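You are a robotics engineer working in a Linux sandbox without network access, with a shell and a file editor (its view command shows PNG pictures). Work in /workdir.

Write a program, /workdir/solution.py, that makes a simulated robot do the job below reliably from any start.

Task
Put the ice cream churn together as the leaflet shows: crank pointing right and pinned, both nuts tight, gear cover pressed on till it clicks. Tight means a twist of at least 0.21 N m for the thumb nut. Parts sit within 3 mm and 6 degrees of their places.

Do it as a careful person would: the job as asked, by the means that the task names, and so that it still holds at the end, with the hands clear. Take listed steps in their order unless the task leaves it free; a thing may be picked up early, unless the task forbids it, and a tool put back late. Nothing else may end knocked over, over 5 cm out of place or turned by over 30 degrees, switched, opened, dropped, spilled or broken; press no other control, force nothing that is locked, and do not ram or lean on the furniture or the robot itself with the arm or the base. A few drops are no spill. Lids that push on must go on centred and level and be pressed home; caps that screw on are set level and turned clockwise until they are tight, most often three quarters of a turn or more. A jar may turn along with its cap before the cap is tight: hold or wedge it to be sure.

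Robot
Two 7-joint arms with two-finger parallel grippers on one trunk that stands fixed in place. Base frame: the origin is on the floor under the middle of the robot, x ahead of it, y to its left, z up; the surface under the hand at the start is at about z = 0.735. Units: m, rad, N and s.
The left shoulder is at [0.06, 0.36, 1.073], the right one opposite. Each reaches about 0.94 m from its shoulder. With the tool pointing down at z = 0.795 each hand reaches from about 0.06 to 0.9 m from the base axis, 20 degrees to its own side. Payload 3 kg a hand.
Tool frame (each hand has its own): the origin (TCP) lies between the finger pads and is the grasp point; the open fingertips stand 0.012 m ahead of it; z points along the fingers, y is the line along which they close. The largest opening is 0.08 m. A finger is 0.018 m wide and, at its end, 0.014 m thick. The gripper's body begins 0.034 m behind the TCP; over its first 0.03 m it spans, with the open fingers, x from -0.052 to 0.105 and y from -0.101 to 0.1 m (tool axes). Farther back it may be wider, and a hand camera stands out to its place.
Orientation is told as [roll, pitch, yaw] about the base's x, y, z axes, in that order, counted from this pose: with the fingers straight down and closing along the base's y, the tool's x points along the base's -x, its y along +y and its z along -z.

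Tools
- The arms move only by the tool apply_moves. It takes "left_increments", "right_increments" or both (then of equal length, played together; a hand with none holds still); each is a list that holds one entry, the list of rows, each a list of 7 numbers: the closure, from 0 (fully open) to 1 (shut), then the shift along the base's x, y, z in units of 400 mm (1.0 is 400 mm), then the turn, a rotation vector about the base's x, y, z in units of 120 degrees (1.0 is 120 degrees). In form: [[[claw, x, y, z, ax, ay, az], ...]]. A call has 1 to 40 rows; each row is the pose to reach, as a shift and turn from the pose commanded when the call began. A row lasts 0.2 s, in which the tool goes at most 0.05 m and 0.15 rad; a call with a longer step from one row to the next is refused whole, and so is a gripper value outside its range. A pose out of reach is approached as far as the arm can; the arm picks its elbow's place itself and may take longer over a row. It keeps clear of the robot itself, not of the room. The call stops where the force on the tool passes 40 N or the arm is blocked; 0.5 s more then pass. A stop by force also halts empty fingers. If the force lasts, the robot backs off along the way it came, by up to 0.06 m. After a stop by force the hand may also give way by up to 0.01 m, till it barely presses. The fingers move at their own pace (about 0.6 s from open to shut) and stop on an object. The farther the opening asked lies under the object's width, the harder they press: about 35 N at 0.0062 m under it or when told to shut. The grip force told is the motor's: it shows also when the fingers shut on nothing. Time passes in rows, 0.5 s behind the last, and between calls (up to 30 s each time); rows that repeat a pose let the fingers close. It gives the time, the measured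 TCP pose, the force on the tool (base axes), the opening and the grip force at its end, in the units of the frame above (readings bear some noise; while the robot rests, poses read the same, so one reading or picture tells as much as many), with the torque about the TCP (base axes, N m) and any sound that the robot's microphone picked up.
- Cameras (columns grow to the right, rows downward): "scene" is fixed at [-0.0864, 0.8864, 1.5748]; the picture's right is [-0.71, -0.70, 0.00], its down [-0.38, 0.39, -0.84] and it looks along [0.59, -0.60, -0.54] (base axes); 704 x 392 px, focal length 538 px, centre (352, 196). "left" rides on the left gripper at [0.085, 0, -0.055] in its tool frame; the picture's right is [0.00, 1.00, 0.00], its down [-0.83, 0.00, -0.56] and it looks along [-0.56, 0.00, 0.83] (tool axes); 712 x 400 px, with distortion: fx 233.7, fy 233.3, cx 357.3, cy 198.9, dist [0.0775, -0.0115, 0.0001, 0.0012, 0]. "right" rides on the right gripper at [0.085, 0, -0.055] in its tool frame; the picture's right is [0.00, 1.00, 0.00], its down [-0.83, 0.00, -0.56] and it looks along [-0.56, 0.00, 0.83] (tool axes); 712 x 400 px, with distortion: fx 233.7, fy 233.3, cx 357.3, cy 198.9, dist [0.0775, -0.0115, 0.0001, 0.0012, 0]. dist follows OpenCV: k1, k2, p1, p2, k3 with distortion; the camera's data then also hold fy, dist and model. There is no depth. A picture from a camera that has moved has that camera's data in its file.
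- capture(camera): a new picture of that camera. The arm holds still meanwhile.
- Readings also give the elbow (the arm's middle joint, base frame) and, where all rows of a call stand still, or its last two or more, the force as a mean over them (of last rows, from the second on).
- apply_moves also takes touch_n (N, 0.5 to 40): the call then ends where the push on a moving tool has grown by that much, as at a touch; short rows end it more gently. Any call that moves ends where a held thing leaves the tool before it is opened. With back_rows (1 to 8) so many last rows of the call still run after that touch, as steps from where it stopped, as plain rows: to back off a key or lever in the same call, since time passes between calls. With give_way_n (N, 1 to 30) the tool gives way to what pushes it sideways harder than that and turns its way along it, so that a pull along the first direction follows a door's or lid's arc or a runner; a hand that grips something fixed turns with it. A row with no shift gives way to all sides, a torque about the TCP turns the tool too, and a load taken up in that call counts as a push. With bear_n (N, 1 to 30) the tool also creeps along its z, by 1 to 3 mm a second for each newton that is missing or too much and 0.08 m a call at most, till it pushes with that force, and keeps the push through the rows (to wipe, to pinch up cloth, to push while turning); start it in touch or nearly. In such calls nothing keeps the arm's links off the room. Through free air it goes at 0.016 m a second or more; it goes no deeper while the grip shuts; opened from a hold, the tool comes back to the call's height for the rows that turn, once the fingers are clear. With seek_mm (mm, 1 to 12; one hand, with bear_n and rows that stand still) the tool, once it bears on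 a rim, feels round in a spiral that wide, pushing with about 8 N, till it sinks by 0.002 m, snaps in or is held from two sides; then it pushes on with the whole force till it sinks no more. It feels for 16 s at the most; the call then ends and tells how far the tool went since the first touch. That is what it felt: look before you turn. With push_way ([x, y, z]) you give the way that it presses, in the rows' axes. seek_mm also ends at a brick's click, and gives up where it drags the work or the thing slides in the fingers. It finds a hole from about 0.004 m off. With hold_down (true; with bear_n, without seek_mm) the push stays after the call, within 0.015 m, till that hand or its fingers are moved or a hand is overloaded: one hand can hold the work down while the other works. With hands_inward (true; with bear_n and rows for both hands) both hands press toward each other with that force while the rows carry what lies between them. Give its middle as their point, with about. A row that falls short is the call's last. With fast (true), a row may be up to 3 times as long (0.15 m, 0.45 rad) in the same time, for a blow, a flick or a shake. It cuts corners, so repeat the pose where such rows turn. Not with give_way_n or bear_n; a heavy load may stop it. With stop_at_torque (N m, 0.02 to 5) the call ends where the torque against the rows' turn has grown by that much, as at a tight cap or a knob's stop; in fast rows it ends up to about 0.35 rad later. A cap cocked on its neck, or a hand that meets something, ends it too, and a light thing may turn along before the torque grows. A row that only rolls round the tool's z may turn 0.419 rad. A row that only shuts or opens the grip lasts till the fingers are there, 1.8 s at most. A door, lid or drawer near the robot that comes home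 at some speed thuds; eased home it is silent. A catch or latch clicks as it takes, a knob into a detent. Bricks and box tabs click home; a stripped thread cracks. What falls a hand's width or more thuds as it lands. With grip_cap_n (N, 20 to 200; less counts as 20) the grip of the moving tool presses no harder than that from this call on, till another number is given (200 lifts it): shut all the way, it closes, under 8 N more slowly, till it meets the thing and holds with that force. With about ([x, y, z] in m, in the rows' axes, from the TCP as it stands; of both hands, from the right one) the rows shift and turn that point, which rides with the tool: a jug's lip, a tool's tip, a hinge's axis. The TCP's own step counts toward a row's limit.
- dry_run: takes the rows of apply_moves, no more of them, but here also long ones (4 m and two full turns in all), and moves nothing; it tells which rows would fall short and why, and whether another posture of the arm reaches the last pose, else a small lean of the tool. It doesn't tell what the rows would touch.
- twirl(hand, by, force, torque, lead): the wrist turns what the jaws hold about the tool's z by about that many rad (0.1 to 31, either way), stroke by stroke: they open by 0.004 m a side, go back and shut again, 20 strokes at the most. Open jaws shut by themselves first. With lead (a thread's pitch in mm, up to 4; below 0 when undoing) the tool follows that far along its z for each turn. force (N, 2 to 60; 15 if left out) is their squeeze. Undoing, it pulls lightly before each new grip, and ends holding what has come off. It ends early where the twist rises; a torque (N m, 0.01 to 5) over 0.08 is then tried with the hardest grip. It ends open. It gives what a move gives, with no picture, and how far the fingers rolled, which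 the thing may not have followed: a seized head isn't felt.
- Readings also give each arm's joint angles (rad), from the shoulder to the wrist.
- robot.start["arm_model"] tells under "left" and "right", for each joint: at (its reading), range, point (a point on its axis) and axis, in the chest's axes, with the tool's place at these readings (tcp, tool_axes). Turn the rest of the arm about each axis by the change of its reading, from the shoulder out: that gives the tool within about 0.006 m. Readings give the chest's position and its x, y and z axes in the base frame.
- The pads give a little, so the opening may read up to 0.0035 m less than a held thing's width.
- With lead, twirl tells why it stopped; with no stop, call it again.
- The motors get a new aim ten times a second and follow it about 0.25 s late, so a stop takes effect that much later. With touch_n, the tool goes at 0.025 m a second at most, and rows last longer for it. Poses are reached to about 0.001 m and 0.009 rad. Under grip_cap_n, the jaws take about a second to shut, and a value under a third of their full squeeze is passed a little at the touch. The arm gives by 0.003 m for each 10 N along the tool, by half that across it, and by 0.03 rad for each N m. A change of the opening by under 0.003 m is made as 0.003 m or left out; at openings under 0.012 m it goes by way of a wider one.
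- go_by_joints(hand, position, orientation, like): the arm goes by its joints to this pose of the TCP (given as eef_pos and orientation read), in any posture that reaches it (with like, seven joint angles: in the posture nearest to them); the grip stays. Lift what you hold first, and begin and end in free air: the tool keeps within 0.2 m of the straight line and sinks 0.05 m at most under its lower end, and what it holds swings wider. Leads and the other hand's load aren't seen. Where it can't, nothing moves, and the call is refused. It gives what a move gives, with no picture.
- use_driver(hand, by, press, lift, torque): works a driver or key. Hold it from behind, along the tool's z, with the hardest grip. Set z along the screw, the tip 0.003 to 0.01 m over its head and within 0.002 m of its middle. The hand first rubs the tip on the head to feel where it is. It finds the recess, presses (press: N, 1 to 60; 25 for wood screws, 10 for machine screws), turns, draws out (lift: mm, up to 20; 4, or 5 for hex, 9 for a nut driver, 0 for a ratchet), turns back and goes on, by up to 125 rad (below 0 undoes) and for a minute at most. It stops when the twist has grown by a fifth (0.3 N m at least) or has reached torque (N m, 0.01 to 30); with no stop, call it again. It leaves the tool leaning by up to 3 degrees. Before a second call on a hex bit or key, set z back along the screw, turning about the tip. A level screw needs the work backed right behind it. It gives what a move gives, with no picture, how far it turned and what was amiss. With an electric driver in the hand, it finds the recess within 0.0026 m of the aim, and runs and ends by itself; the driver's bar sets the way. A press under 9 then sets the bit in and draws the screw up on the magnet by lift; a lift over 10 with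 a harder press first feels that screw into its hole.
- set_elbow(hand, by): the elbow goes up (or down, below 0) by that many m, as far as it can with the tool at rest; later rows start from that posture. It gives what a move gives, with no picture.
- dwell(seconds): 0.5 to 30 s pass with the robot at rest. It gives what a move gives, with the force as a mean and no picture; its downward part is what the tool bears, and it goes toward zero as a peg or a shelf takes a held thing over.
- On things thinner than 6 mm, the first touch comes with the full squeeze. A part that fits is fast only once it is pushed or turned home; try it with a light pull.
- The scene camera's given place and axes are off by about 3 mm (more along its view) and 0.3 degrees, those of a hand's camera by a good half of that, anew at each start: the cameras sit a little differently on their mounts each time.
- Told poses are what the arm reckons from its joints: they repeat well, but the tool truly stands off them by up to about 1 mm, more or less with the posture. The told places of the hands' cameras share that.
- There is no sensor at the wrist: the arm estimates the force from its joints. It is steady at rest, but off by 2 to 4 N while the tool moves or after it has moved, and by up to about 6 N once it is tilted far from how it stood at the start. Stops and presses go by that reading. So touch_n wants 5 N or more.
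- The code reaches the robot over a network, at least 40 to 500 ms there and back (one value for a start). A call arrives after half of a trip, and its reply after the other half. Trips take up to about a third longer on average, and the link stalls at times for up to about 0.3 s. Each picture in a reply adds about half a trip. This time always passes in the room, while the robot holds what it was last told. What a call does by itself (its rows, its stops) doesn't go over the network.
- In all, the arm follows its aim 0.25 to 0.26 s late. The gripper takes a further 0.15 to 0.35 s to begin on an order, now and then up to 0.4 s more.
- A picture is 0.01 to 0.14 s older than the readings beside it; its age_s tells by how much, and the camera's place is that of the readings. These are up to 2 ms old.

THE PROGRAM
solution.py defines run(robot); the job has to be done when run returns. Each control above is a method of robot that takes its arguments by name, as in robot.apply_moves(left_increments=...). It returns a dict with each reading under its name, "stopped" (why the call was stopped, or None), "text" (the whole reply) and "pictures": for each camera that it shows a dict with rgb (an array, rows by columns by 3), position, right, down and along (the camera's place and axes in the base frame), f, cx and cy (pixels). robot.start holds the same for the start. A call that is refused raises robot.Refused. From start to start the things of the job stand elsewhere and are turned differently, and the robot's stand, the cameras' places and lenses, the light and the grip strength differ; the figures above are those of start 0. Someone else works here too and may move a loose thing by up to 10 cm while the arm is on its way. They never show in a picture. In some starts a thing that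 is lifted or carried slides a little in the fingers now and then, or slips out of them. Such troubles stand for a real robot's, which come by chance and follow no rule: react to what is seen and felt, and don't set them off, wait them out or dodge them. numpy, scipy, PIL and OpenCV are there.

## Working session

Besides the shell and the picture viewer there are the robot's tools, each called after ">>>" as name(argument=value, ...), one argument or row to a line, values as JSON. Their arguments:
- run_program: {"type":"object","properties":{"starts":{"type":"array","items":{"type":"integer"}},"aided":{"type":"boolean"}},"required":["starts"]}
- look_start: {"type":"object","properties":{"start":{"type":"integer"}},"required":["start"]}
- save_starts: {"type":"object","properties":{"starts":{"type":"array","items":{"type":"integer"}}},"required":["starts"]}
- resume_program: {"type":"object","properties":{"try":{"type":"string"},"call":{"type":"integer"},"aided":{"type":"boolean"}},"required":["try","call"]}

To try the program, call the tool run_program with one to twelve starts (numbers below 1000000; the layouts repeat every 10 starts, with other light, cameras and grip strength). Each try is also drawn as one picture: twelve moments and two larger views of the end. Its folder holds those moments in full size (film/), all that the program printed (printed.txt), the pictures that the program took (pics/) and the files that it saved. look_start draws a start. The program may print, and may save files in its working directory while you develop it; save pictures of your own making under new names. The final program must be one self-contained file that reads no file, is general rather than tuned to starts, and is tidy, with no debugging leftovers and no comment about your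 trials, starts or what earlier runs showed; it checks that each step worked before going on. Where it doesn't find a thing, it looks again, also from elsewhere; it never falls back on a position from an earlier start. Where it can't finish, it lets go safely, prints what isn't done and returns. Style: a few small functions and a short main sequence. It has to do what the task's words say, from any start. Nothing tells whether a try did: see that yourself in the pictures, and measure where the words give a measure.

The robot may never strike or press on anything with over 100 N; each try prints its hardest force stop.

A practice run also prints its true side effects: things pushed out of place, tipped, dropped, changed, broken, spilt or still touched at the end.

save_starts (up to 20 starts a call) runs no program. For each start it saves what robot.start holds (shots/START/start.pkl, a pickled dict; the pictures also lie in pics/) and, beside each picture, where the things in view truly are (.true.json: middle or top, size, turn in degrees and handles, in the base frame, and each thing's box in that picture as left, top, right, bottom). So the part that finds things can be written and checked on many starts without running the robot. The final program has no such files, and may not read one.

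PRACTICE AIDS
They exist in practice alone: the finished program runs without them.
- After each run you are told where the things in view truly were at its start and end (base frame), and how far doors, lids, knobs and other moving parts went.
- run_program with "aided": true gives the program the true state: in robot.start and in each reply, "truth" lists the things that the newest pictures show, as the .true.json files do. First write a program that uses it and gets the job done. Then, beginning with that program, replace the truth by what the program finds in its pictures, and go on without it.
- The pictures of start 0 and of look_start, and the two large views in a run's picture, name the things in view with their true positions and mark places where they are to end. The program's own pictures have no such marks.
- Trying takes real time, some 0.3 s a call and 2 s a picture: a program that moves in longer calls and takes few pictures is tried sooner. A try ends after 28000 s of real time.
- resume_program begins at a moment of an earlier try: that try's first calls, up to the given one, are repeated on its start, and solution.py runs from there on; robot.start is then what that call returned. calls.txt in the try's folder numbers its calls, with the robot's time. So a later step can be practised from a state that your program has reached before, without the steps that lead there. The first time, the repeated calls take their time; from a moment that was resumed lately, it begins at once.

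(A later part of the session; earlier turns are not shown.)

```bash
cd /workdir && cat src/e_plan.py src/f_bench.py
```

```text
# ---------------------------------------------------------------- planning

PICK_GAP, PUT_GAP = 16, 6  # by how much the jaws stand wider than the part
DEPTHS = [(0, 3, 0), (0, 8, 0.2), (5, 8, 3), (-5, 8, 3)]  # the TCP's x and z from the pinch, and what that costs


@cache
def hand_points(width, gap, finger_room, hand_room):
    """Points round the hand and all that its fingers sweep, with that much room beside the fingers and round the rest."""
    tips = fingers(min(80, width + gap)).skin(2.5, finger_room)[0]
    tips = tips[(np.abs(tips[:, 1]) > min(80, width + gap) / 2 + 4) & (tips[:, 2] > -12.1)]
    closed = fingers(width + 3).skin(2.5)[0]
    body, normals = HAND.skin(7, hand_room)
    return np.asfortranarray(np.vstack([tips, closed[closed[:, 2] < 10], body[normals[:, 2] < 0.5]]), np.float32)


@cache
def grips_on(part):
    """The hand's poses on a part that keep clear of it, at any lean and depth; their widths; their costs."""
    found = []
    for (pinch, width, cost), lean, flip, (x, z, more) in product(part.pinches, range(-180, 180, 6), (0, 180), DEPTHS):
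        G = pinch @ pose(pitch=lean) @ pose(x, 0, z, flip)
        hits, grazes = (part.shape.meets(moved(G, hand_points(width, PICK_GAP, room, 3))) for room in (0, 2))
        if not hits:
            found.append((G, width, cost + more + 4 * grazes))
    return [np.array(column) for column in zip(*found)]


class Relief:
    """The heights of things over the table, on a grid of 2 mm."""

    def __init__(self, bodies):
        self.top = np.full(700 * 900, TABLE + 0.5, np.float32)
        for shape, T in bodies:
            np.maximum.at(self.top, *self.cells(T, shape.cloud))

    @staticmethod
    def cells(T, points):
        x, y, z = T[:3, :3].astype(np.float32) @ points.T + T[:3, 3:].astype(np.float32)
        return (x / 2).astype(np.int32) * 900 + (y / 2 + 450).astype(np.int32), z

    def clearance(self, T, points):
        """How far the points could sink."""
        cells, heights = self.cells(T, points)
        return (heights - self.top.take(cells, mode='clip')).min()

    def tallest(self, T, points):
        """The greatest height over or under the points."""
        return self.top.take(self.cells(T, points)[0], mode='clip').max() - TABLE

    def risk(self, H, width, gap):
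        """What it costs to lower a hand to this pose: nothing with room to spare, infinite if it would hit."""
        poses = [H, above(H, 40)] if abs(H[2, 1]) > 0.1 else [H]
        for cost, rooms in ((np.inf, (0, 4)), (2, (2, 8)), (0.7, (4, 14))):
            if any(self.clearance(T, hand_points(width, gap, *rooms)) < 0 for T in poses):
                return cost
        return 0


@dataclass
class Plan:
    arm: Arm
    grip: np.ndarray  # the hand's pose on the part
    width: float      # between the fingers
    end: np.ndarray   # the part's pose where it goes
    final: bool       # whether that is its seat


class Planner:
    """Chooses the arm and the grip for a part's next move."""

    def __init__(self, arms, part, obstacles):
        self.arms, self.part, self.relief = arms, part, Relief(obstacles)
        self.grips, self.widths, self.costs = grips_on(part)
        self.picks = self.stances(part.pose @ part.turns(), PICK_GAP)
        if self.relief.tallest(part.pose, part.shape.cloud) > 112:  # it would catch under the churn
            self.picks += np.inf

    def stances(self, places, gap):
        """The costs of holding the part at these poses, by place, arm and grip."""
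        hands = places[:, None] @ self.grips
        costs = np.stack([arm.strain(hands) for arm in self.arms], 1) + self.costs / 2
        for place, grip in np.argwhere(np.isfinite(costs).any(axis=1)):
            costs[place, :, grip] += self.relief.risk(hands[place, grip], self.widths[grip], gap)
        return costs

    def best(self, ends, puts, finals):
        """The cheapest move to one of the ends, of which so many are the seat; None if there is none."""
        total = self.picks.min(axis=0) + puts.min(axis=0)
        arm, grip = np.unravel_index(total.argmin(), total.shape)
        if total[arm, grip] < np.inf:
            turn, end = self.part.turns()[self.picks[:, arm, grip].argmin()], puts[:, arm, grip].argmin()
            return Plan(self.arms[arm], turn @ self.grips[grip], self.widths[grip], ends[end] @ inv(turn), end < finals)

    @cached_property
    def seats(self):
        home, out = (self.part.target(off) @ self.part.turns() for off in (0, np.linalg.norm(self.part.entry)))
        return home, np.maximum(self.stances(home, PUT_GAP), self.stances(out, PUT_GAP))

    def layovers(self, spots):
        """Poses in which the part can be let go at the spots, the costs of that, and of taking it up as it then lies."""
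        places = [(T @ pose(yaw=yaw), cost) for T, cost in spots for yaw in range(0, 360, 30)]
        places, costs = (np.array(column) for column in zip(*places))
        ends, puts, picks, halo = [], [], {}, self.part.shape.skin(5, 8)[0]
        for (pitch, roll), tilt in [(rest, 0) for rest in self.part.rests] + [self.part.sway] * bool(self.part.sway):
            ends.append(places @ self.part.shape.resting(pitch + tilt, roll))
            stances = self.stances(ends[-1], PICK_GAP)
            stances[[self.relief.tallest(T, halo) > 1 for T in ends[-1]]] = np.inf
            puts.append((stances + costs[:, None, None] + bool(pitch) + 2 * bool(tilt), picks.setdefault((pitch, roll), stances)))
        return np.concatenate(ends), *np.concatenate(puts, axis=1)

    def aside(self, spots):
        return self.best(*self.layovers(spots)[:2], 0) if spots else None

    def direct(self):
        return self.best(*self.seats, len(self.seats[0]))

    def roundabout(self, spots):
        """The first of up to four moves that take the part to its seat by way of the table."""
        if not spots or self.picks.min() == np.inf:
            return None
        (seats, mounts), (ends, puts, picks) = self.seats, self.layovers(spots)
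        onward = mounts.min(axis=0)
        for _ in range(3):
            via = puts + 4 + (picks + onward).min(axis=(1, 2), keepdims=True)
            onward = np.minimum(onward, via.min(axis=0))
        return self.best(np.concatenate([seats, ends]), np.concatenate([mounts, via]), len(seats))


def outline(bodies):
    return np.vstack([moved(T, shape.cloud[::5])[:, :2] for shape, T in bodies])


def gaps(bodies, spots):
    """How far each of the spots is from the nearest of the bodies, seen from above."""
    return cKDTree(outline(bodies)).query(spots)[0]


def crowding(obstacles, part, spots):
    """The room that a part has at each of the spots, and what it costs to have it there."""
    rooms = gaps(obstacles, spots) - (part.shape.high - part.shape.low).max() / 2
    return rooms, (90 - rooms).clip(0) / 25 + (np.abs(spots[:, 0] - 735) - 60).clip(0) / 75


def free_spots(obstacles, part):
    """A few places on the table with room round them, each with its cost."""
    spots, found = np.array(list(product(range(600, 851, 25), range(-400, 551, 25)))), []
    rooms, costs = crowding(obstacles, part, spots)
    costs += np.linalg.norm(spots - part.middle[:2], axis=1) / 300
    for i in np.argsort(costs):
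        if rooms[i] > 15 and len(found) < 5 and all(np.linalg.norm(spots[i] - T[:2, 3]) > 80 for T, _ in found):
            found.append((pose(*spots[i], TABLE), costs[i]))
    return found


def open_ways(obstacles, part):
    """The shifts along the table that take a part past its neighbours, each with the cost of where it ends."""
    points = moved(part.pose, part.shape.cloud[::9])
    near = cKDTree(np.vstack([moved(T, shape.cloud) for shape, T in obstacles]))
    for heading, length in product(range(0, 360, 15), (35, 70, 110)):
        shift = length * pose(yaw=heading)[:3, 0]
        touching = [np.isfinite(near.query(points + share * shift, distance_upper_bound=4)[0]).sum() for share in (0, 0.3, 0.6, 1)]
        if max(touching) == touching[0] and (points + shift)[:, 0].min() > NEAR + 25:
            yield shift, crowding(obstacles, part, (part.middle + shift)[None, :2])[1][0]


def presses(arms, part):
    """Ways to press on a low part near its middle with shut fingers: the cost, the arm and the hand's pose."""
    own, hand, shut = Relief([part.body]), HAND.skin(7, 4)[0], fingers(0).cloud
    tips, middle = shut[shut[:, 2] < -4], moved(part.pose, part.shape.cloud).mean(axis=0)
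    for share, yaw, lean in product((0, -0.1, 0.1, -0.2, 0.2), range(0, 360, 30), range(-48, 49, 12)):
        H = pose(*(middle + share * part.shape.size * part.pose[:3, 2])[:2], 0, yaw, lean) @ pose(z=12)
        H[2, 3] -= own.clearance(H, tips)
        if 3 < moved(H, tips)[:, 2].min() - TABLE < 80 and min(own.clearance(H, shut), own.clearance(H, hand)) > -1:
            yield from ((10 * abs(share) + arm.strain(H) / 4, arm, H) for arm in arms if arm.strain(H) < np.inf)


def drags(arms, obstacles, part):
    """Ways to slide a part along the table under a fingertip: the cost, the arm, the hand's start and the shift."""
    relief, starts = Relief(obstacles), sorted(presses(arms, part), key=itemgetter(0))
    for (shift, cost), (more, arm, H) in product(open_ways(obstacles, part), starts[:60]):
        path = np.array([pose(*share * shift) @ H for share in (0, 0.3, 0.7, 1)])
        if arm.strain(path).max() < np.inf and all(relief.clearance(T, hand_points(0, 0, 2, 8)) > 0 for T in path):
            yield cost + more, arm, H, shift


def tugs(arms, obstacles, tub, goal):
    """Ways to slide the tub to a goal by its rim or an ear: the cost, the arm, the grip and its width."""
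    relief, shift = Relief(obstacles), goal[:2, 3] - tub.pose[:2, 3]
    turn = np.radians(yaw_of(goal) - yaw_of(tub.pose))
    holds = [(pose(yaw=a) @ pose(82, 0, 108), 14) for a in range(0, 360, 5)] + [(pose(0, y, 133), 58) for y in (97, -97)]
    for arm, (hold, width), flip in product(arms, holds, (90, -90)):
        grip = hold @ pose(yaw=flip)
        lever = (tub.pose @ grip)[:2, 3] - tub.pose[:2, 3]
        twist = abs(lever[0] * shift[1] - lever[1] * shift[0] - 60 ** 2 * turn) - 0.2 * lever @ shift  # the grip takes little
        cost = arm.strain(tub.pose @ grip) + arm.strain(goal @ grip) + relief.risk(tub.pose @ grip, width, PICK_GAP)
        if cost < np.inf:
            yield twist / 200 + cost, arm, grip, width


# ---------------------------------------------------------------- what stands where

class Bench:
    def __init__(self):
        self.parts, self.leaflet, self.holder = churn(), Part('leaflet', LEAFLET), Part('holder', HOLDER, 0)
        self.tub, self.dasher, self.pin = self.parts[0], self.parts[2], self.parts[-1]

    def bodies(self, *but):
        known = [p for p in [*self.parts, self.holder] if not (self.tub if p.mounted else p).lost]
        return [p.body for p in known if p not in but]

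    def obstacles(self, *but):
        """What the hands keep clear of: the churn too while it is lost."""
        more = [self.leaflet] * (not self.leaflet.lost) + self.whole(self.tub) * self.tub.lost
        return self.bodies(*but) + [p.body for p in more if p.local is not None]

    def whole(self, part):
        """A part with all that is mounted on it."""
        return [part] + [p for p in self.parts if p.mounted and part is self.tub]

    def loose(self):
        return [p for p in self.parts if not p.base and not p.lost]

    def missing(self):
        return sorted((p for p in self.parts if p.lost), key=lambda p: -p.shape.size)

    def movable(self):
        """What may be set aside; the pin stays in its holder, as it can't stand alone."""
        return [p for p in self.loose() if p is not self.tub and not (p is self.pin and p.pose[2, 2] > 0.9)]

    def prefer_upright(self, part):
        """Lets a like part that stands go first."""
        for twin in self.loose():
            if twin.shape is part.shape and twin.pose[2, 2] > part.pose[2, 2] + 0.1:
                part.local, part.figure, twin.local, twin.figure = twin.local, twin.figure, part.local, part.figure

    def bounds(self, part, rest, near):
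        """The lowest and the highest x, y and yaw at which a part is looked for."""
        turn = {TUB: 100, LEAFLET: 45}.get(part.shape, 360)
        if part is self.pin and rest == UPRIGHT and not self.holder.lost:
            return [(*self.holder.pose[:2, 3] + off, 0) for off in (-2, 2)]
        if near is None:
            return (NEAR, RIGHT, -turn), (FAR, LEFT, turn)
        return (*near[:2] - 40, -turn), (*near[:2] + 40, turn)

    def find(self, part, views, near=None):
        """Searches the table, or the place round a point, for a part in the ways in which it may lie."""
        part.lost, found = True, []
        others, least = self.bodies(), 0.05 if part is self.tub else 0.25  # what is in the tub hides its colours
        masks = [view.open_pixels(others) for view in views]

        def weigh(figure, place):
            part.pose, wide = figure.at(place), 1.5 + figure.radius / 25
            motion, quality = fit([p.body for p in self.whole(part)], views, pose(*place[:2], TABLE),
                                  (wide, wide, 0, 0, 0, 4), others)
            place = figure.place(motion @ part.pose)
            score = figure.score(place[None], views, masks)[0][0]
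            if quality > 0.36 and score > least:
                found.append((quality + score, figure, place))

        for rest in {UPRIGHT, *part.rests * part.tumbled}:
            figure = Figure(part.shape, part.period, *rest)
            places = figure.search(views, masks, *self.bounds(part, rest, near))
            for place in places[figure.score(places, views, masks)[0] > least - 0.03]:
                weigh(figure, place)
        if found:
            _, figure, place = max(found, key=itemgetter(0))
            for turn in (-18, -9, 9, 18) * bool(figure.period):
                weigh(figure, place + (0, 0, turn))
            _, part.figure, place = max(found, key=itemgetter(0))
            part.pose, part.lost = part.figure.at(place), False
            if part is self.pin and self.holder.lost:
                self.holder.pose, self.holder.lost = part.pose, False

    def check(self, view):
        """Marks the loose parts as lost that the view shows to be gone from their places; tells whether any are."""
        loose = self.loose()
        for part in loose:
            things = self.whole(part)
            others = self.bodies(*things)
            score, shown = part.figure.score(part.figure.place(part.pose)[None], [view], [view.open_pixels(others)])
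            if shown > 0.4 and score < 0.15:
                if fit([p.body for p in things], [view], part.pose, (1, 1, 0, 0, 0, 0), others)[1] < 0.35:
                    part.lose()
        return any(part.lost for part in loose)

    def measure(self, part, views, spread):
        """Refines a part's pose, within a spread along and about the room's axes; tells how well its edges fit."""
        motion, quality = fit([part.body], views, pose(*part.middle), spread, self.bodies(part))
        part.pose = motion @ part.pose
        return quality

    def measure_lean(self, part, views):
        """Lets a part lean on something where the views show that to fit clearly better."""
        flat, leaning = (fit([part.body], views, pose(*part.middle), spread, self.bodies(part))
                         for spread in ((1, 1, 0, 0, 0, 2), (2, 2, 3, 7, 7, 3)))
        leans = leaning[1] > flat[1] + 0.1 and leaning[0][2, 2] < np.cos(np.radians(4))
        part.pose = (leaning if leans else flat)[0] @ part.pose

    def sits_level(self, frame, view):
        """Whether the frame lies flat on the tub's ears, rather than tipped on their near edges."""
        frame.settle()
        motion, _ = fit([frame.body], [view], frame.pose @ pose(-26), (1, 1, 0, 0, 3, 1.5), self.bodies(frame))
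        frame.pose = motion @ frame.pose
        return motion[2, 2] > np.cos(np.radians(2))

    def measure_turn(self, part, views, yaws, within):
        """Turns a part by that one of the angles at which its edges within a distance of its top fit best."""
        top, others = part.pose @ pose(z=part.shape.high[2]), self.bodies(part)
        part.pose = max((part.pose @ pose(yaw=a) for a in yaws),
                        key=lambda T: fit([(part.shape, T)], views, top, (0.3, 0.3, 0, 0, 0, 1), others, within)[1])

    def measure_churn(self, view, part):
        """Refines where the tub and all that is on it stand, from the edges near a part's seat."""
        built, centre = self.whole(self.tub), pose(*part.target()[:3, 3])
        motion, quality = fit([p.body for p in built], [view], centre, (2, 2, 0.6, 0, 0, 1), self.bodies(*built),
                              max(60, 15 + part.shape.size))
        if quality < 0.3:
            self.tub.lose()
            raise Setback('the churn is not where it was')
        self.tub.pose = self.tub.figure.at(self.tub.figure.place(motion @ self.tub.pose))

    def measure_held(self, part, view):
        """Follows a held part that has slid or swung a little between the fingers; tells how well its edges fit."""
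        swing = min(1, part.shape.size / 120) ** 2 * np.array([1, 3.5, 2.5])  # small parts hardly swing
        still, slid = (fit([part.body], [view], part.base.pose, spread, self.bodies(part))
                       for spread in ((0.4, 0.2, 0.4, 0, 0.3, 0.3), (1.2, 0.4, 3, *swing)))
        motion, quality = slid if slid[1] > still[1] + 0.08 else still
        part.pose = motion @ part.pose
        return quality
```

```bash
cd /workdir && cat src/g_job.py
```

```text
# ---------------------------------------------------------------- the job

WORK_SPOT = pose(722, 80, TABLE)  # where both arms reach all over the tub
LOOKOUTS = [[pose(600, 400, 1000), pose(790, 280, 1000), pose(600, -60, 1000), pose(790, -200, 1000)],
            [pose(700, 520, 1000, -40), pose(780, 100, 1020, 40), pose(560, 200, 1000), pose(700, -380, 1000, 40),
             pose(780, -10, 1020, -40), pose(560, -220, 1000)]]
MISSES = [(0, 0, 0), (0, 0, 0), (1.3, 0, 1), (-1.3, 0, -1), (0, 1.3, 0), (0, -1.3, 0), *product((2, -2), (2, -2), [0])]
THREAD, NUT_TRAVEL, NUT_TORQUE = 1.25, 7.5, 0.35


class Job:
    def __init__(self, robot):
        self.arms, self.bench = [Arm(robot, 'left'), Arm(robot, 'right')], Bench()
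        self.taken_at = None

    # -------- moving and looking

    def travel(self, arm, goal):
        """Sends the other arm home, then goes over the goal; an empty arm whose elbow has swung out goes by its home."""
        for one in sorted(self.arms, key=lambda one: one is arm):
            twisted = one.opening > 0 and np.abs(one.joints[[0, 2]]).max() > 1.2
            if twisted or one is not arm and apart(one.aim, one.home)[0] > 5:
                self.cruise(one, one.home)
            if twisted:
                one.untwist()
        self.cruise(arm, goal)

    def cruise(self, arm, goal):
        """Rises, with its load, clear of all that stands, and goes over the goal."""
        parts = [p for p in self.bench.parts if p.local is not None]
        held = [p for p in parts if p.base is arm]
        points = np.vstack([hand_points(80, 0, 0, 4)] + [moved(p.local, p.shape.cloud) for p in held])
        depths = [-(points @ H[2, :3]).min() for H in [arm.aim, *arm.path(goal)]]
        depths += [p.droop for p in held if p.pose[2, 2] < 0.9]
        tops = [moved(p.pose, p.shape.cloud)[:, 2].max() for p in parts if p not in held]
        height = max(tops + [TABLE + 150]) + 14 + max(depths)
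        if arm.aim[2, 3] < height:
            arm.rise(height - arm.aim[2, 3], 25)
        arm.go(pose(z=max(0, height - goal[2, 3])) @ goal, 35)

    def easiest(self, hands):
        """The arm, and the one of these poses, that go together best."""
        return min(product(self.arms, hands), key=lambda pair: pair[0].strain(pair[1]))

    def look(self, arm):
        """A picture that shows nothing to have moved."""
        view = arm.look()
        if self.bench.check(view):
            raise Setback('something has been moved')
        return view

    def close_views(self, point, height):
        """Pictures of a point from three sides, with the hand at that height or as near to it as there is room."""
        arm, relief, views = self.arms[int(point[1] < 50)], Relief(self.bench.obstacles()), []
        arm.opening = 80
        for turn in (-70, 0, 70):
            H = arm.drawn_in(pose(*point[:2], height, arm.bearing(pose(*point)) + turn - 20 * arm.sign) @ pose(-25))
            while relief.risk(pose(z=-15) @ H, 80, 0):
                H = pose(z=15) @ H
            self.travel(arm, H)
            arm.go(H, 15)
            views.append(arm.look())
        return views

    def seek(self, part):
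        """Looks closely for a part near the place where it is thought to be."""
        part.lose()
        views = self.close_views(part.middle, TABLE + part.shape.high[2] + 55)
        self.bench.find(part, views, part.middle)
        if not part.lost:
            self.bench.measure_lean(part, views)

    def survey(self):
        """Looks over the table, and again from elsewhere, till no part is lost."""
        bench, views = self.bench, []
        for lookouts in LOOKOUTS:
            for H in lookouts if bench.missing() else ():
                arm = self.arms[int(H[1, 3] < 50)]
                arm.opening = 80
                self.travel(arm, H)
                views.append(arm.look())
                bench.check(views[-1])
            missing = bench.missing()
            for part in missing + [bench.leaflet] * bench.leaflet.lost:
                bench.find(part, views)
            for part in missing:
                if part.tumbled and not part.lost and part is not bench.tub:
                    self.seek(part)

    # -------- taking and putting

    def approach(self, arm, part, grip):
        """Brings the open fingers round the part, measuring it on the way."""
        planned, H, turn = part.pose, part.pose @ grip, 2 * bool(part.figure.period)
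        self.travel(arm, arm.drawn_in(pose(*H[:2, 3], TABLE + 200, yaw_of(H))))
        views = [self.look(arm)]
        self.bench.measure(part, views, (2, 2, 0, 0, 0, turn))
        self.cruise(arm, above(part.pose @ grip, 40))
        arm.go(above(part.pose @ grip, 40), 15)
        views.append(self.look(arm))
        if self.bench.measure(part, views, (1, 1, 0, 0, 0, turn)) < 0.35:
            part.lose()
        if part.shape is GEAR and part.figure.period < 360:
            self.bench.measure_turn(part, views[-1:], (0, 22.5, -22.5, 45), 7)  # its square bore, by whole teeth
        if part.lost or np.any(np.array(apart(planned, part.pose)) > (6, 10)):
            raise Setback(f'the {part.name} does not lie as planned')
        arm.go(above(part.pose @ grip, 22), 9)
        arm.lower(part.pose @ grip)

    def take(self, part, plan):
        arm = plan.arm
        arm.opening = min(80, plan.width + PICK_GAP)
        self.approach(arm, part, plan.grip)
        arm.set_jaws(0)
        if abs(arm.width - plan.width) > 3:
            part.lose()
            raise Setback(f'the {part.name} is not in the grip')
        self.taken_at = arm.aim
        part.hand_to(arm)
        part.local[1, 3] -= (part.local @ plan.grip)[1, 3]  # the closing fingers have centred it
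        arm.rise(25, 6)

    def hover(self, part, place):
        """Brings the held part to a pose; gives a picture from there, which tells how it now lies in the hand."""
        arm = part.base
        arm.go(place @ inv(part.local), 15)
        view = arm.look()
        self.must_hold(part)
        if self.bench.measure_held(part, view) < 0.27:
            raise Setback(f'the {part.name} has swung in the fingers')
        return view

    @staticmethod
    def must_hold(part):
        if part.base.width < 3:
            raise Setback(f'the {part.name} has slipped')

    @staticmethod
    def let_go(part, base):
        arm = part.base
        arm.move(arm.pose, 4)
        part.hand_to(base)
        arm.set_jaws(arm.width + PUT_GAP)
        arm.go(above(arm.aim, 30), 8)

    def put_down(self, part, H):
        """Lowers the hand toward a pose till the part that it holds stands on the table, and looks how it lies then."""
        arm = part.base
        self.travel(arm, H)
        self.must_hold(part)
        arm.go(pose(z=max(20, TABLE + part.droop + 12 - H[2, 3])) @ H, 15)
        for _ in range(3):
            if arm.pose[2, 3] > H[2, 3] + 4:
                arm.move(pose(z=-6) @ H, 2.5, touch_n=6)
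        self.let_go(part, None)
        self.seek(part)

    # -------- making room

    def drag(self, part):
        """Presses on a part and slides it along the table, to where there is more room or reach."""
        ways = list(drags(self.arms, self.bench.obstacles(part), part))
        part.lose()
        if not ways:
            raise Setback(f'no way to get at the {part.name}')
        _, arm, start, shift = min(ways, key=itemgetter(0))
        arm.opening = 3
        self.travel(arm, start)
        arm.go(pose(z=25) @ start, 15)
        arm.move(pose(z=-8) @ start, 3, touch_n=6)
        arm.bear(-UP, 12)
        arm.move(pose(*shift) @ arm.pose, 5, bear_n=12, push_way=[0, 0, -1])
        arm.aim = arm.pose
        arm.rise(30, 8)
        part.pose = pose(*shift) @ part.pose
        self.seek(part)

    def pull(self, goals):
        """Slides the tub to the first of the goals to which an arm can take it."""
        tub, obstacles = self.bench.tub, self.bench.obstacles()
        ways = [(i, *way) for i, goal in enumerate(goals) for way in tugs(self.arms, obstacles, tub, goal)]
        if not ways:
            tub.lose()
            raise Setback('the tub is out of reach')
        i, _, arm, grip, width = min(ways, key=itemgetter(0, 1))
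        arm.opening = width + PICK_GAP
        self.approach(arm, tub, grip)
        tub.lose()
        arm.set_jaws(0)
        arm.go(goals[i] @ grip, 6)
        arm.set_jaws(width + PICK_GAP)
        arm.rise(70, 12)

    def dislodge(self, part):
        """Frees a part that can't be taken up: slides the churn away if that is close by, or else drags the part."""
        churn = self.bench.whole(self.bench.tub)
        if gaps([p.body for p in churn], outline([part.body])).min() > 60:
            return self.drag(part)
        goals = np.array([pose(*60 * pose(yaw=a)[:3, 0]) @ churn[0].pose for a in range(0, 360, 20)])
        own, rest = (gaps(bodies, goals[:, :2, 3]) for bodies in ([part.body], self.bench.obstacles(part, *churn)))
        self.pull(goals[np.argsort(3 * (116 - rest).clip(0) - own)[:5]])

    def set_aside(self, part, *taken):
        """Moves a part to a free spot that is clear of the (shape, pose) pairs too."""
        obstacles = self.bench.obstacles(part)
        plan = Planner(self.arms, part, obstacles).aside(free_spots([*obstacles, *taken], part))
        if not plan:
            return self.dislodge(part)
        self.take(part, plan)
        self.put_down(part, plan.end @ plan.grip)

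    def next_move(self, part, *without):
        planner = Planner(self.arms, part, self.bench.obstacles(part, *without))
        return planner.direct() or planner.roundabout(free_spots(self.bench.obstacles(part), part))

    def make_room(self, part):
        """Moves what keeps the hands from a part's seat or from the part."""
        if Planner(self.arms, part, self.bench.obstacles(part)).seats[1].min() == np.inf and not self.fetch():
            return
        near = sorted(set(self.bench.movable()) - {part}, key=lambda p: np.linalg.norm(p.middle - part.middle))
        for neighbour in near[:3]:
            plan = self.next_move(part, neighbour)
            if plan:
                return self.set_aside(neighbour, (HAND, part.pose @ plan.grip), (HAND, plan.end @ plan.grip))
        self.dislodge(part)

    # -------- the steps

    def fetch(self):
        """Slides the tub to where it is worked on, after clearing its way; tells whether it is there."""
        tub = self.bench.tub
        if apart(tub.pose, WORK_SPOT)[0] < 12:
            return True
        way = np.linspace(tub.pose[:3, 3], WORK_SPOT[:3, 3], 5)
        for part in self.bench.movable():
            if gaps([part.body], way[1:, :2]).min() < 116:
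                return self.set_aside(part, *[(TUB, pose(*p, yaw_of(tub.pose))) for p in way])
        self.pull([WORK_SPOT])

    def mount(self, part):
        """Makes one move that brings a part nearer to its seat; tells whether it sits there."""
        if part.lost:
            return self.inspect(part, self.close_views(part.target()[:3, 3], TABLE + 220))
        self.bench.prefer_upright(part)
        plan = self.next_move(part)
        if not plan:
            return self.make_room(part)
        turn = inv(part.target()) @ plan.end
        if part.shape is FRAME and plan.final:
            self.centre_shaft(part)
        self.take(part, plan)
        return self.insert(part, turn) if plan.final else self.put_down(part, plan.end @ plan.grip)

    def centre_shaft(self, frame):
        """Pinches the dasher's shaft square and into the tub's middle, so that the frame won't rest on its shoulder."""
        tub, dasher = self.bench.tub, self.bench.dasher
        for yaw in (0, 90):
            arm, H = self.easiest(tub.pose @ np.array([pose(z=144, yaw=a) for a in (yaw, yaw + 180)]))
            arm.opening, grip = 22, inv(tub.pose) @ H
            self.travel(arm, H)
            arm.go(pose(z=35) @ H, 15)
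            self.bench.measure_churn(arm.look(), frame)
            arm.lower(tub.pose @ pose(yaw=wrap(yaw_of(dasher.pose) - yaw_of(tub.pose), 90)) @ grip)
            arm.set_jaws(0)
            arm.go(tub.pose @ grip, 4)
            arm.set_jaws(22)
            arm.rise(30, 8)
            dasher.pose = tub.pose @ pose(z=dasher.pose[2, 3] - TABLE)

    def insert(self, part, turn):
        """Brings the held part gently to its seat; where it catches, it looks and aims anew."""
        arm, depth = part.base, np.linalg.norm(part.entry)
        self.travel(arm, part.target(depth) @ turn @ inv(part.local))
        for x, y, yaw in MISSES:
            self.bench.measure_churn(self.hover(part, pose(z=22) @ part.target(depth) @ turn), part)
            miss = pose(0, x, y) if part.entry[0] else pose(x, y, 0, 180 * yaw / part.shape.size)
            grip, arm.heard = miss @ turn @ inv(part.local), False
            arm.go(part.target(depth + 3) @ grip, 4)
            arm.move(part.target(-4) @ grip, 1 + depth / 70, touch_n=6)
            if self.push_home(part) and self.release(part):
                return True
            arm.go(part.target(depth + 3) @ grip, 3)
        self.bench.tub.lose()
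        raise Setback(f'the {part.name} does not go in')

    def push_home(self, part):
        """Pushes lightly and gives way sideways while the part gets on; tells whether it is home."""
        arm, way, short = part.base, (part.target() - part.target(1))[:3, 3], np.inf
        while part.short() < short - 1 and short > 1:
            short = part.short()
            self.must_hold(part)
            arm.bear(way, 8, give_way_n=1.5)
        if part.shape is not COVER or part.short() > part.catch:
            return part.short() < part.catch and apart(part.pose, part.target())[0] < part.catch + 5
        for force in (20, 30, 30):
            if not arm.heard:
                arm.bear(way, force)
        return arm.heard

    def release(self, part):
        """Lets go of a part on its seat and looks at it; takes the frame again if that has come to rest cocked."""
        arm, H = part.base, part.base.pose
        self.let_go(part, part.parent)
        view = arm.look()
        if part.shape is not FRAME or self.bench.sits_level(part, view):
            return self.inspect(part, [view])
        arm.lower(H)
        arm.set_jaws(0)
        part.hand_to(arm)
        return False

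    def inspect(self, part, views):
        """Makes sure by pictures that the part sits on its seat."""
        dropped = part.lost
        part.settle()
        if dropped and part.shape is DASHER:
            self.bench.measure_turn(part, views, range(-45, 45, 3), 70)
        if self.bench.measure(part, views, (0.7, 0.7, 0, 0, 0, 1.5 * bool(part.period))) < (0.45 if dropped else 0.3):
            part.lose()
            raise Setback(f'the {part.name} is not on its seat')
        return True

    def tighten(self, nut):
        """Runs the nut down its stud, and then on with the hardest squeeze till the twist rises or the pads slip."""
        arm, H = self.easiest(pose(*nut.pose[:3, 3] + 17 * UP) @ nut.turns())
        arm.opening, lowest, hard_calls = 43, nut.seat[2, 3] - NUT_TRAVEL, 0
        self.travel(arm, H)
        for _ in range(9):
            arm.go(pose(z=30) @ H, 8)
            view = arm.look()
            self.bench.measure_churn(view, nut)
            if self.bench.measure(nut, [view], (0.2, 0.2, 3, 0, 0, 0)) < 0.3:
                nut.lose()
                break
            down = nut.local[2, 3] < lowest + 1.5
            arm.lower(pose(*nut.pose[:3, 3] + 17 * UP, yaw_of(H)))
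            stop = arm.twirl(by=31, lead=THREAD, torque=NUT_TORQUE, force=60 if down else 15)
            run = THREAD * abs(arm.reply['fingers rolled']) / 2 / np.pi
            nut.local = pose(*nut.seat[:2, 3], max(lowest, nut.local[2, 3] - run))
            arm.rise(30, 8)
            hard_calls += down
            if down and 'twist' in stop or hard_calls > 1:
                return True
        raise Setback('the nut does not go down')

    def advance(self, part):
        """Does the next thing that a part needs; tells whether it is done."""
        if part is self.bench.tub:
            return self.fetch()
        return (part.mounted or self.mount(part)) and (part.shape is not NUT or self.tighten(part))

    # -------- setbacks

    def recover(self):
        """Empties the hands: what is still held goes back to where it was taken, what has slipped is lost."""
        for part in self.bench.parts:
            if part.base in self.arms and part.base.width > 3:
                with suppress(Setback):
                    self.put_down(part, self.taken_at)
            if part.base in self.arms:
                part.lose()
        for arm in self.arms:
            if arm.opening == 0:
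                arm.set_jaws(arm.width + 10)

    def achieve(self, part):
        """Works on a part till it is done; tells whether it is."""
        for _ in range(20):
            try:
                self.survey()
                if self.bench.tub.lost:
                    raise Setback('the tub is nowhere to be seen')
                if self.advance(part):
                    return True
            except Setback as setback:
                print(f'{part.name}: {setback}')
                self.recover()
        return False

    def park(self):
        for arm in self.arms:
            with suppress(Setback):
                self.cruise(arm, arm.home)


def run(robot):
    job = Job(robot)
    parts = job.bench.parts
    for i, part in enumerate(parts):
        if not job.achieve(part):
            print('Not done:', ', '.join(p.name for p in parts[i:]))
            break
    job.park()
```

```bash
cd /workdir && ls runs | tail -15; ls runs/049_start69; cat dev/mk.sh; ls dev; grep -E 'STAGED|RECOVER|find|take|PUT|SHOVE|DRAG|PULL|CHECK|LEAN|left the|blocked|=====' runs/049_start69/log.txt | cut -c1-220 | head -120
```

```text
047_start56
047_start57
047_start58
047_start59
048_start52
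049_start60
049_start61
049_start62
049_start63
049_start64
049_start65
049_start66
049_start67
049_start68
049_start69
calls.txt
film
film.png
log.txt
pics
printed.txt
solution.py
state_0.pkl
state_10.pkl
state_1038.pkl
state_1051.pkl
state_1073.pkl
state_111.pkl
state_1113.pkl
state_1127.pkl
state_1149.pkl
state_1178.pkl
state_1190.pkl
state_1212.pkl
state_1251.pkl
state_1257.pkl
state_1271.pkl
state_1293.pkl
state_1323.pkl
state_133.pkl
state_1344.pkl
state_1358.pkl
state_1380.pkl
state_1394.pkl
state_1418.pkl
state_1442.pkl
state_1453.pkl
state_1475.pkl
state_1488.pkl
state_1497.pkl
state_1509.pkl
state_1532.pkl
state_155.pkl
state_1622.pkl
state_1649.pkl
state_1739.pkl
state_1750.pkl
state_177.pkl
state_1841.pkl
state_1852.pkl
state_191.pkl
state_213.pkl
state_234.pkl
state_249.pkl
state_286.pkl
state_298.pkl
state_324.pkl
state_343.pkl
state_355.pkl
state_377.pkl
state_39.pkl
state_409.pkl
state_431.pkl
state_444.pkl
state_456.pkl
state_467.pkl
state_477.pkl
state_488.pkl
state_498.pkl
state_509.pkl
state_51.pkl
state_519.pkl
state_538.pkl
state_553.pkl
state_575.pkl
state_588.pkl
state_60.pkl
state_610.pkl
state_629.pkl
state_661.pkl
state_74.pkl
state_755.pkl
state_765.pkl
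state_859.pkl
state_871.pkl
state_965.pkl
state_97.pkl
state_975.pkl
state_997.pkl
views.pkl
#!/bin/bash
cd /workdir; cat src/*.py dev/aid.py - > solution.py
aid.py
base0.py
base1.py
bundle.py
c1.py
cal.py
camtools.py
drop.py
ed.py
exp.py
f1.py
h1.py
h2.py
h3.py
ls.py
lv.py
map.py
mc.py
mcl.py
mk.sh
mont.py
near.py
off.py
p1.py
p2.py
res.sh
sc.py
shapes0.py
shots.py
slips.py
st.py
sum.py
sv.py
t1.py
t2.py
t3.py
t4.py
t5.py
t6.py
t7.py
t8.py
tail.sh
tr.py
vt.py
x1.py
#0 ===== tub t=0 cpu 1
#10 take nut left (655.0 152.4 749.9 -24.7 -12.0 0.0) -> (599.4 225.0 749.9 -0.0 -12.0 0.0) cpu 43
#20 PUT DOWN nut (599.4 225.0 749.9) tilt 12
#39 find nut near (600.6 225.1 744.0) yaw 145 tilt 0 true-est (-0.6 -0.1 -0.0) yaw 0 tilt 0/0
#51 PULLED (798.5 106.6 735.0 -6.9 0.0 0.0) goal (722.0 80.0 735.0 0.0 0.0 0.0) [('left', '(644.4 52.5 912.3 -69.8 -0.6 -0.0)')]
#60 find tub wide (725.4 85.4 809.2) yaw 1 tilt 0 true-est (-0.4 -0.4 -0.2) yaw 0 tilt 0/0
#60 ===== can t=133 cpu 58
#60 take can left (855.7 289.5 823.0 2.4 -6.0 0.0) -> (725.2 85.2 837.0 45.7 -6.0 0.0) cpu 60
#71     l (855.3 289.0 850.1 2.5 -6.1 -0.1) F (1.0 -0.2 -0.6) w34.0 the held thing left the tool 
#71 RECOVER stopped in row 1 (left hand): the held thing left the tool; the commanded pose is now the measured one
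#71 PUT DOWN can (855.3 289.5 823.0) tilt 6
#85 find can wide (855.8 290.4 784.0) yaw 57 tilt 0 
#97 find can near (855.9 290.4 784.0) yaw -23 tilt 0 true-est (-0.9 -0.4 -0.0) yaw 0 tilt 0/0
#97 take can left (855.5 290.5 823.0 -7.6 -6.0 0.0) -> (725.2 85.2 837.0 45.7 -6.0 0.0) cpu 69
#109 STAGED DROP can (855.6 290.4 924.2 -7.6 -6.0 0.0) up 101
#110 RECOVER staged 1
#121 find can wide (850.5 291.2 784.0) yaw 91 tilt 0 
#133 find can near (850.1 291.3 784.0) yaw 76 tilt 0 true-est (-0.1 -0.3 -0.0) yaw 0 tilt 0/0
#133 take can left (849.8 291.3 823.0 0.9 -6.0 0.0) -> (725.2 85.2 837.0 45.7 -6.0 0.0) cpu 79
#155 ===== dasher t=298 cpu 80
#155 take dasher left (880.5 419.7 854.9 5.2 -18.0 0.0) -> (725.1 85.9 872.9 0.6 -18.0 -0.0) cpu 91
#177 ===== lid t=349 cpu 93
#177 take lid left (757.1 330.0 759.0 98.0 0.0 0.0) -> (726.3 85.8 864.0 -29.4 0.0 0.0) cpu 94
#189 STAGED DROP lid (757.1 329.9 921.6 98.0 0.0 0.0) up 163
#190 RECOVER staged 2
#201 find lid wide (756.9 330.0 746.0) yaw -124 tilt 0 
#213 find lid near (756.4 330.3 746.0) yaw 111 tilt 0 true-est (-0.4 -0.3 -0.0) yaw 0 tilt 0/0
#213 take lid left (756.4 330.3 759.0 95.9 0.0 0.0) -> (726.3 85.8 864.0 -29.4 0.0 0.0) cpu 99
#234 ===== pack t=447 cpu 101
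#234 take pack left (659.9 414.5 839.0 -7.6 0.0 0.0) -> (786.1 86.3 853.0 0.6 0.0 0.0) cpu 105
#247 STAGED DROP pack (705.3 295.2 1004.0 -4.6 0.0 0.0) up 165
#248 RECOVER staged 3
#252 CHECK lost ['pack', 'nut']
#262 find pack wide (850.7 174.4 758.2) yaw -51 tilt 90 
#262 find nut wide (729.7 348.2 744.0) yaw 160 tilt 180 
#274 find pack near (850.5 174.8 758.2) yaw -51 tilt 90 true-est (-0.5 -0.8 -0.2) yaw 0 tilt 90/90
#286 find nut near (729.3 348.2 744.0) yaw 128 tilt 180 true-est (-0.3 -0.2 -0.0) yaw 0 tilt 180/180
#286 take pack left (763.5 460.4 839.0 14.7 0.0 0.0) -> (786.1 86.3 853.0 0.6 0.0 0.0) cpu 128
#297     l (761.7 459.9 983.7 14.4 -0.4 0.1) F (-0.1 -0.4 0.5) w0.0 the held thing left the tool {'heard': 'thud'}
#297 RECOVER stopped in row 6 (left hand): the held thing left the tool; the commanded pose is now the measured one
#312 find pack wide (835.6 440.1 758.2) yaw 37 tilt 90 
#324 find pack near (835.5 440.8 758.2) yaw 37 tilt 90 true-est (-0.5 -0.8 -0.2) yaw 0 tilt 90/90
#324 SHOVE pack (835.5 440.8 758.2) yaw 37 tilt 90
#330   DRAGGED left (832.4 436.8 777.1 0.4 -0.3 0.3) -> (778.5 533.0 776.9 0.3 -0.3 0.2) F (2.7 0.2 10.7)
#343 find pack near (781.8 536.6 758.2) yaw 37 tilt 90 true-est (-0.8 -0.6 -0.2) yaw 0 tilt 90/90
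#343 take pack left (822.6 567.6 756.0 37.1 0.0 0.0) -> (675.0 576.3 756.0 90.0 0.0 0.0) cpu 148
#353 PUT DOWN pack (675.0 576.3 756.0) tilt 0
#354     l (822.4 568.2 862.8 37.4 0.2 -0.1) F (1.4 1.9 0.5) w0.0 the held thing left the tool 
#354 RECOVER stopped in row 4 (left hand): the held thing left the tool; the commanded pose is now the measured one
#365 find pack wide (778.5 536.3 758.2) yaw 39 tilt 90 
#377 find pack near (778.6 537.2 758.2) yaw 38 tilt 90 true-est (-0.6 -0.2 -0.2) yaw 0 tilt 90/90
#377 take pack left (818.7 569.1 756.0 38.4 0.0 0.0) -> (675.0 576.3 756.0 90.0 0.0 0.0) cpu 161
#387 PUT DOWN pack (675.0 576.3 756.0) tilt 0
#409 find pack near (676.2 553.1 789.8) yaw 98 tilt 0 true-est (-0.2 -1.1 0.2) yaw -0 tilt 0/0
#409 take pack left (674.7 563.2 839.0 98.3 0.0 0.0) -> (786.1 86.3 853.0 0.6 0.0 0.0) cpu 165
#431 ===== pack t=792 cpu 166
#444 PULLED (725.0 85.6 735.0 0.6 0.0 0.0) goal (668.7 65.1 735.0 0.6 0.0 0.0) [('right', '(669.3 -32.0 937.5 90.7 -0.1 -0.3)')]
#456 find tub wide (709.2 63.8 809.2) yaw -21 tilt 0 true-est (-1.2 0.2 -0.2) yaw -0 tilt 0/0
#467 PULLED (709.2 63.8 735.0 -20.8 0.0 0.0) goal (649.2 63.8 735.0 -20.8 0.0 0.0) [('right', '(614.2 -26.9 938.1 69.0 0.1 -0.2)')]
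#477 find tub wide (688.5 47.3 809.2) yaw -42 tilt 0 true-est (-0.5 -0.3 -0.2) yaw 0 tilt 0/0
#488 PULLED (688.5 47.3 735.0 -42.4 0.0 0.0) goal (632.1 67.8 735.0 -42.4 0.0 0.0) [('right', '(566.3 -4.5 937.5 47.5 0.1 -0.1)')]
#498 find tub wide (663.8 38.7 809.2) yaw -64 tilt 0 true-est (-0.8 0.3 -0.2) yaw -0 tilt 0/0
#509 PULLED (663.8 38.7 735.0 -64.0 0.0 0.0) goal (617.8 77.2 735.0 -64.0 0.0 0.0) [('right', '(530.3 34.3 938.5 26.1 0.2 -0.1)')]
#519 find tub wide (637.8 41.7 809.2) yaw 95 tilt 0 true-est (-0.8 0.3 -0.2) yaw 1 tilt 0/0
#519 SHOVE pack (850.5 174.8 758.2) yaw -51 tilt 90
#525   DRAGGED left (845.5 179.6 777.9 -0.2 -12.2 -0.3) -> (786.7 213.3 777.4 -0.1 -12.6 -0.3) F (2.1 -1.5 10.3)
#538 find pack near (789.9 207.9 758.2) yaw -51 tilt 90 true-est (-0.9 0.1 -0.2) yaw 0 tilt 90/90
#538 take pack left (822.2 168.1 756.0 -51.0 0.0 0.0) -> (651.3 475.0 756.0 0.0 0.0 0.0) cpu 232
#548 PUT DOWN pack (651.3 475.0 756.0) tilt 0
#551 STAGED DROP pack (666.8 447.2 921.0 -4.6 0.0 0.0) up 165
#552 RECOVER staged 4
#563 find pack wide (694.1 493.1 758.2) yaw -3 tilt 90 
#575 find pack near (693.5 494.1 758.2) yaw -3 tilt 90 true-est (-0.5 -0.1 -0.2) yaw 0 tilt 90/90
#575 take pack left (744.7 491.4 756.0 -3.1 0.0 0.0) -> (725.7 480.6 756.0 -60.0 0.0 0.0) cpu 246
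#585 PUT DOWN pack (725.7 480.6 756.0) tilt 0
#587     l (736.9 485.4 1008.5 -27.6 0.1 0.1) F (-0.1 0.7 -1.4) w0.0 the held thing left the tool {'heard': 'thud'}
#587 RECOVER stopped in row 4 (left hand): the held thing left the tool; the commanded pose is now the measured one
#599 find pack wide (916.3 506.8 758.2) yaw 1 tilt 90 
#610 find pack near (916.1 507.6 758.2) yaw 1 tilt 90 true-est (-0.1 -0.6 -0.2) yaw 0 tilt 90/90
#610 SHOVE pack (916.1 507.6 758.2) yaw 1 tilt 90
#616   DRAGGED left (903.3 505.9 779.3 0.0 -36.5 -0.2) -> (793.7 506.6 779.3 -0.1 -36.5 0.0) F (3.4 1.2 11.8)
#629 find pack near (806.0 508.2 758.2) yaw 1 tilt 90 true-est (-0.0 -1.2 -0.2) yaw 0 tilt 90/90
#629 take pack left (856.4 509.0 756.5 0.8 -6.0 0.0) -> (675.0 575.4 756.5 90.0 -6.0 0.0) cpu 266
#639 PUT DOWN pack (675.0 575.4 756.5) tilt 6
#661 find pack near (674.5 516.2 789.8) yaw 94 tilt 0 true-est (-0.5 -0.2 0.2) yaw 0 tilt 0/0
#661 take pack left (673.8 526.4 839.0 93.9 0.0 0.0) -> (643.5 -19.0 853.0 -84.7 0.0 0.0) cpu 272
#734 RECOVER the pack does not go in
#734 PUT DOWN pack (674.0 526.3 839.0) tilt 0
#755 find pack near (675.2 518.2 789.8) yaw 96 tilt 0 true-est (-0.2 -1.2 0.2) yaw -0 tilt 0/0
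#765 find tub wide (638.1 41.5 809.2) yaw 95 tilt 0 true-est (-1.1 0.5 -0.2) yaw 1 tilt 0/0
#765 take pack left (674.1 528.3 839.0 96.1 0.0 0.0) -> (643.9 -19.2 853.0 -84.6 0.0 0.0) cpu 290
#838 RECOVER the pack does not go in
#838 PUT DOWN pack (674.6 528.3 839.0) tilt 0
#859 find pack near (674.9 517.0 789.8) yaw 96 tilt 0 true-est (0.1 -1.0 0.2) yaw 0 tilt 0/0
#871 find tub wide (637.7 41.8 809.2) yaw 95 tilt 0 true-est (-0.7 0.2 -0.2) yaw 1 tilt 0/0
#871 take pack left (673.9 527.2 839.0 95.7 0.0 0.0) -> (643.3 -19.0 853.0 -84.7 0.0 0.0) cpu 309
#944 RECOVER the pack does not go in
#944 PUT DOWN pack (674.2 526.9 839.0) tilt 0
#965 find pack near (675.0 518.1 789.8) yaw 96 tilt 0 true-est (0.0 -1.1 0.2) yaw 0 tilt 0/0
#975 find tub wide (638.0 41.5 809.2) yaw -85 tilt 0 true-est (-1.0 0.5 -0.2) yaw 1 tilt 0/0
#975 take pack left (673.9 528.2 839.0 -84.2 0.0 0.0) -> (632.4 102.2 853.0 -84.7 0.0 0.0) cpu 326
#997 ===== frame t=1773 cpu 327
#1015 take frame right (876.4 -191.8 753.4 -178.5 24.0 0.0) -> (633.8 81.6 881.3 95.7 24.0 -0.0) cpu 332
#1038 ===== nut t=1840 cpu 334
#1038 take nut left (600.7 225.1 750.0 -50.2 0.0 0.0) -> (735.5 51.7 893.5 -24.5 0.0 0.0) cpu 335
#1050     l (600.0 225.5 842.2 -50.1 0.0 0.1) F (0.5 0.3 -0.5) w0.0 the held thing left the tool 
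#1050 RECOVER stopped in row 3 (left hand): the held thing left the tool; the commanded pose is now the measured one
#1061 find nut wide (600.5 224.9 744.0) yaw -156 tilt 0 
#1073 find nut near (600.3 225.4 744.0) yaw -20 tilt 0 true-est (-0.3 -0.4 -0.0) yaw 0 tilt 0/0
#1073 take nut left (600.2 225.4 750.0 -49.5 0.0 0.0) -> (735.5 51.7 893.5 -24.5 0.0 0.0) cpu 345
#1113 ===== nut t=2110 cpu 347
#1113 take nut left (726.1 348.6 752.3 -6.6 -24.0 0.0) -> (721.2 343.4 755.8 -120.0 48.0 0.0) cpu 353
#1122 PUT DOWN nut (721.2 343.4 755.8) tilt 48
#1125 STAGED DROP nut (722.2 344.4 917.3 -97.3 33.6 0.0) up 165
#1126 RECOVER staged 6
#1137 find nut wide (726.6 375.7 744.0) yaw 169 tilt 180 
#1149 find nut near (726.3 376.2 744.0) yaw 141 tilt 180 true-est (-0.3 -0.2 -0.0) yaw 0 tilt 180/180
#1149 take nut left (723.0 375.8 752.3 6.4 -24.0 0.0) -> (721.2 368.4 755.8 -120.0 48.0 0.0) cpu 369
#1159 PUT DOWN nut (721.2 368.4 755.8) tilt 48
#1178 find nut near (717.5 372.5 748.0) yaw 61 tilt 90 true-est (-0.5 -0.5 1.0) yaw 0 tilt 90/90
```

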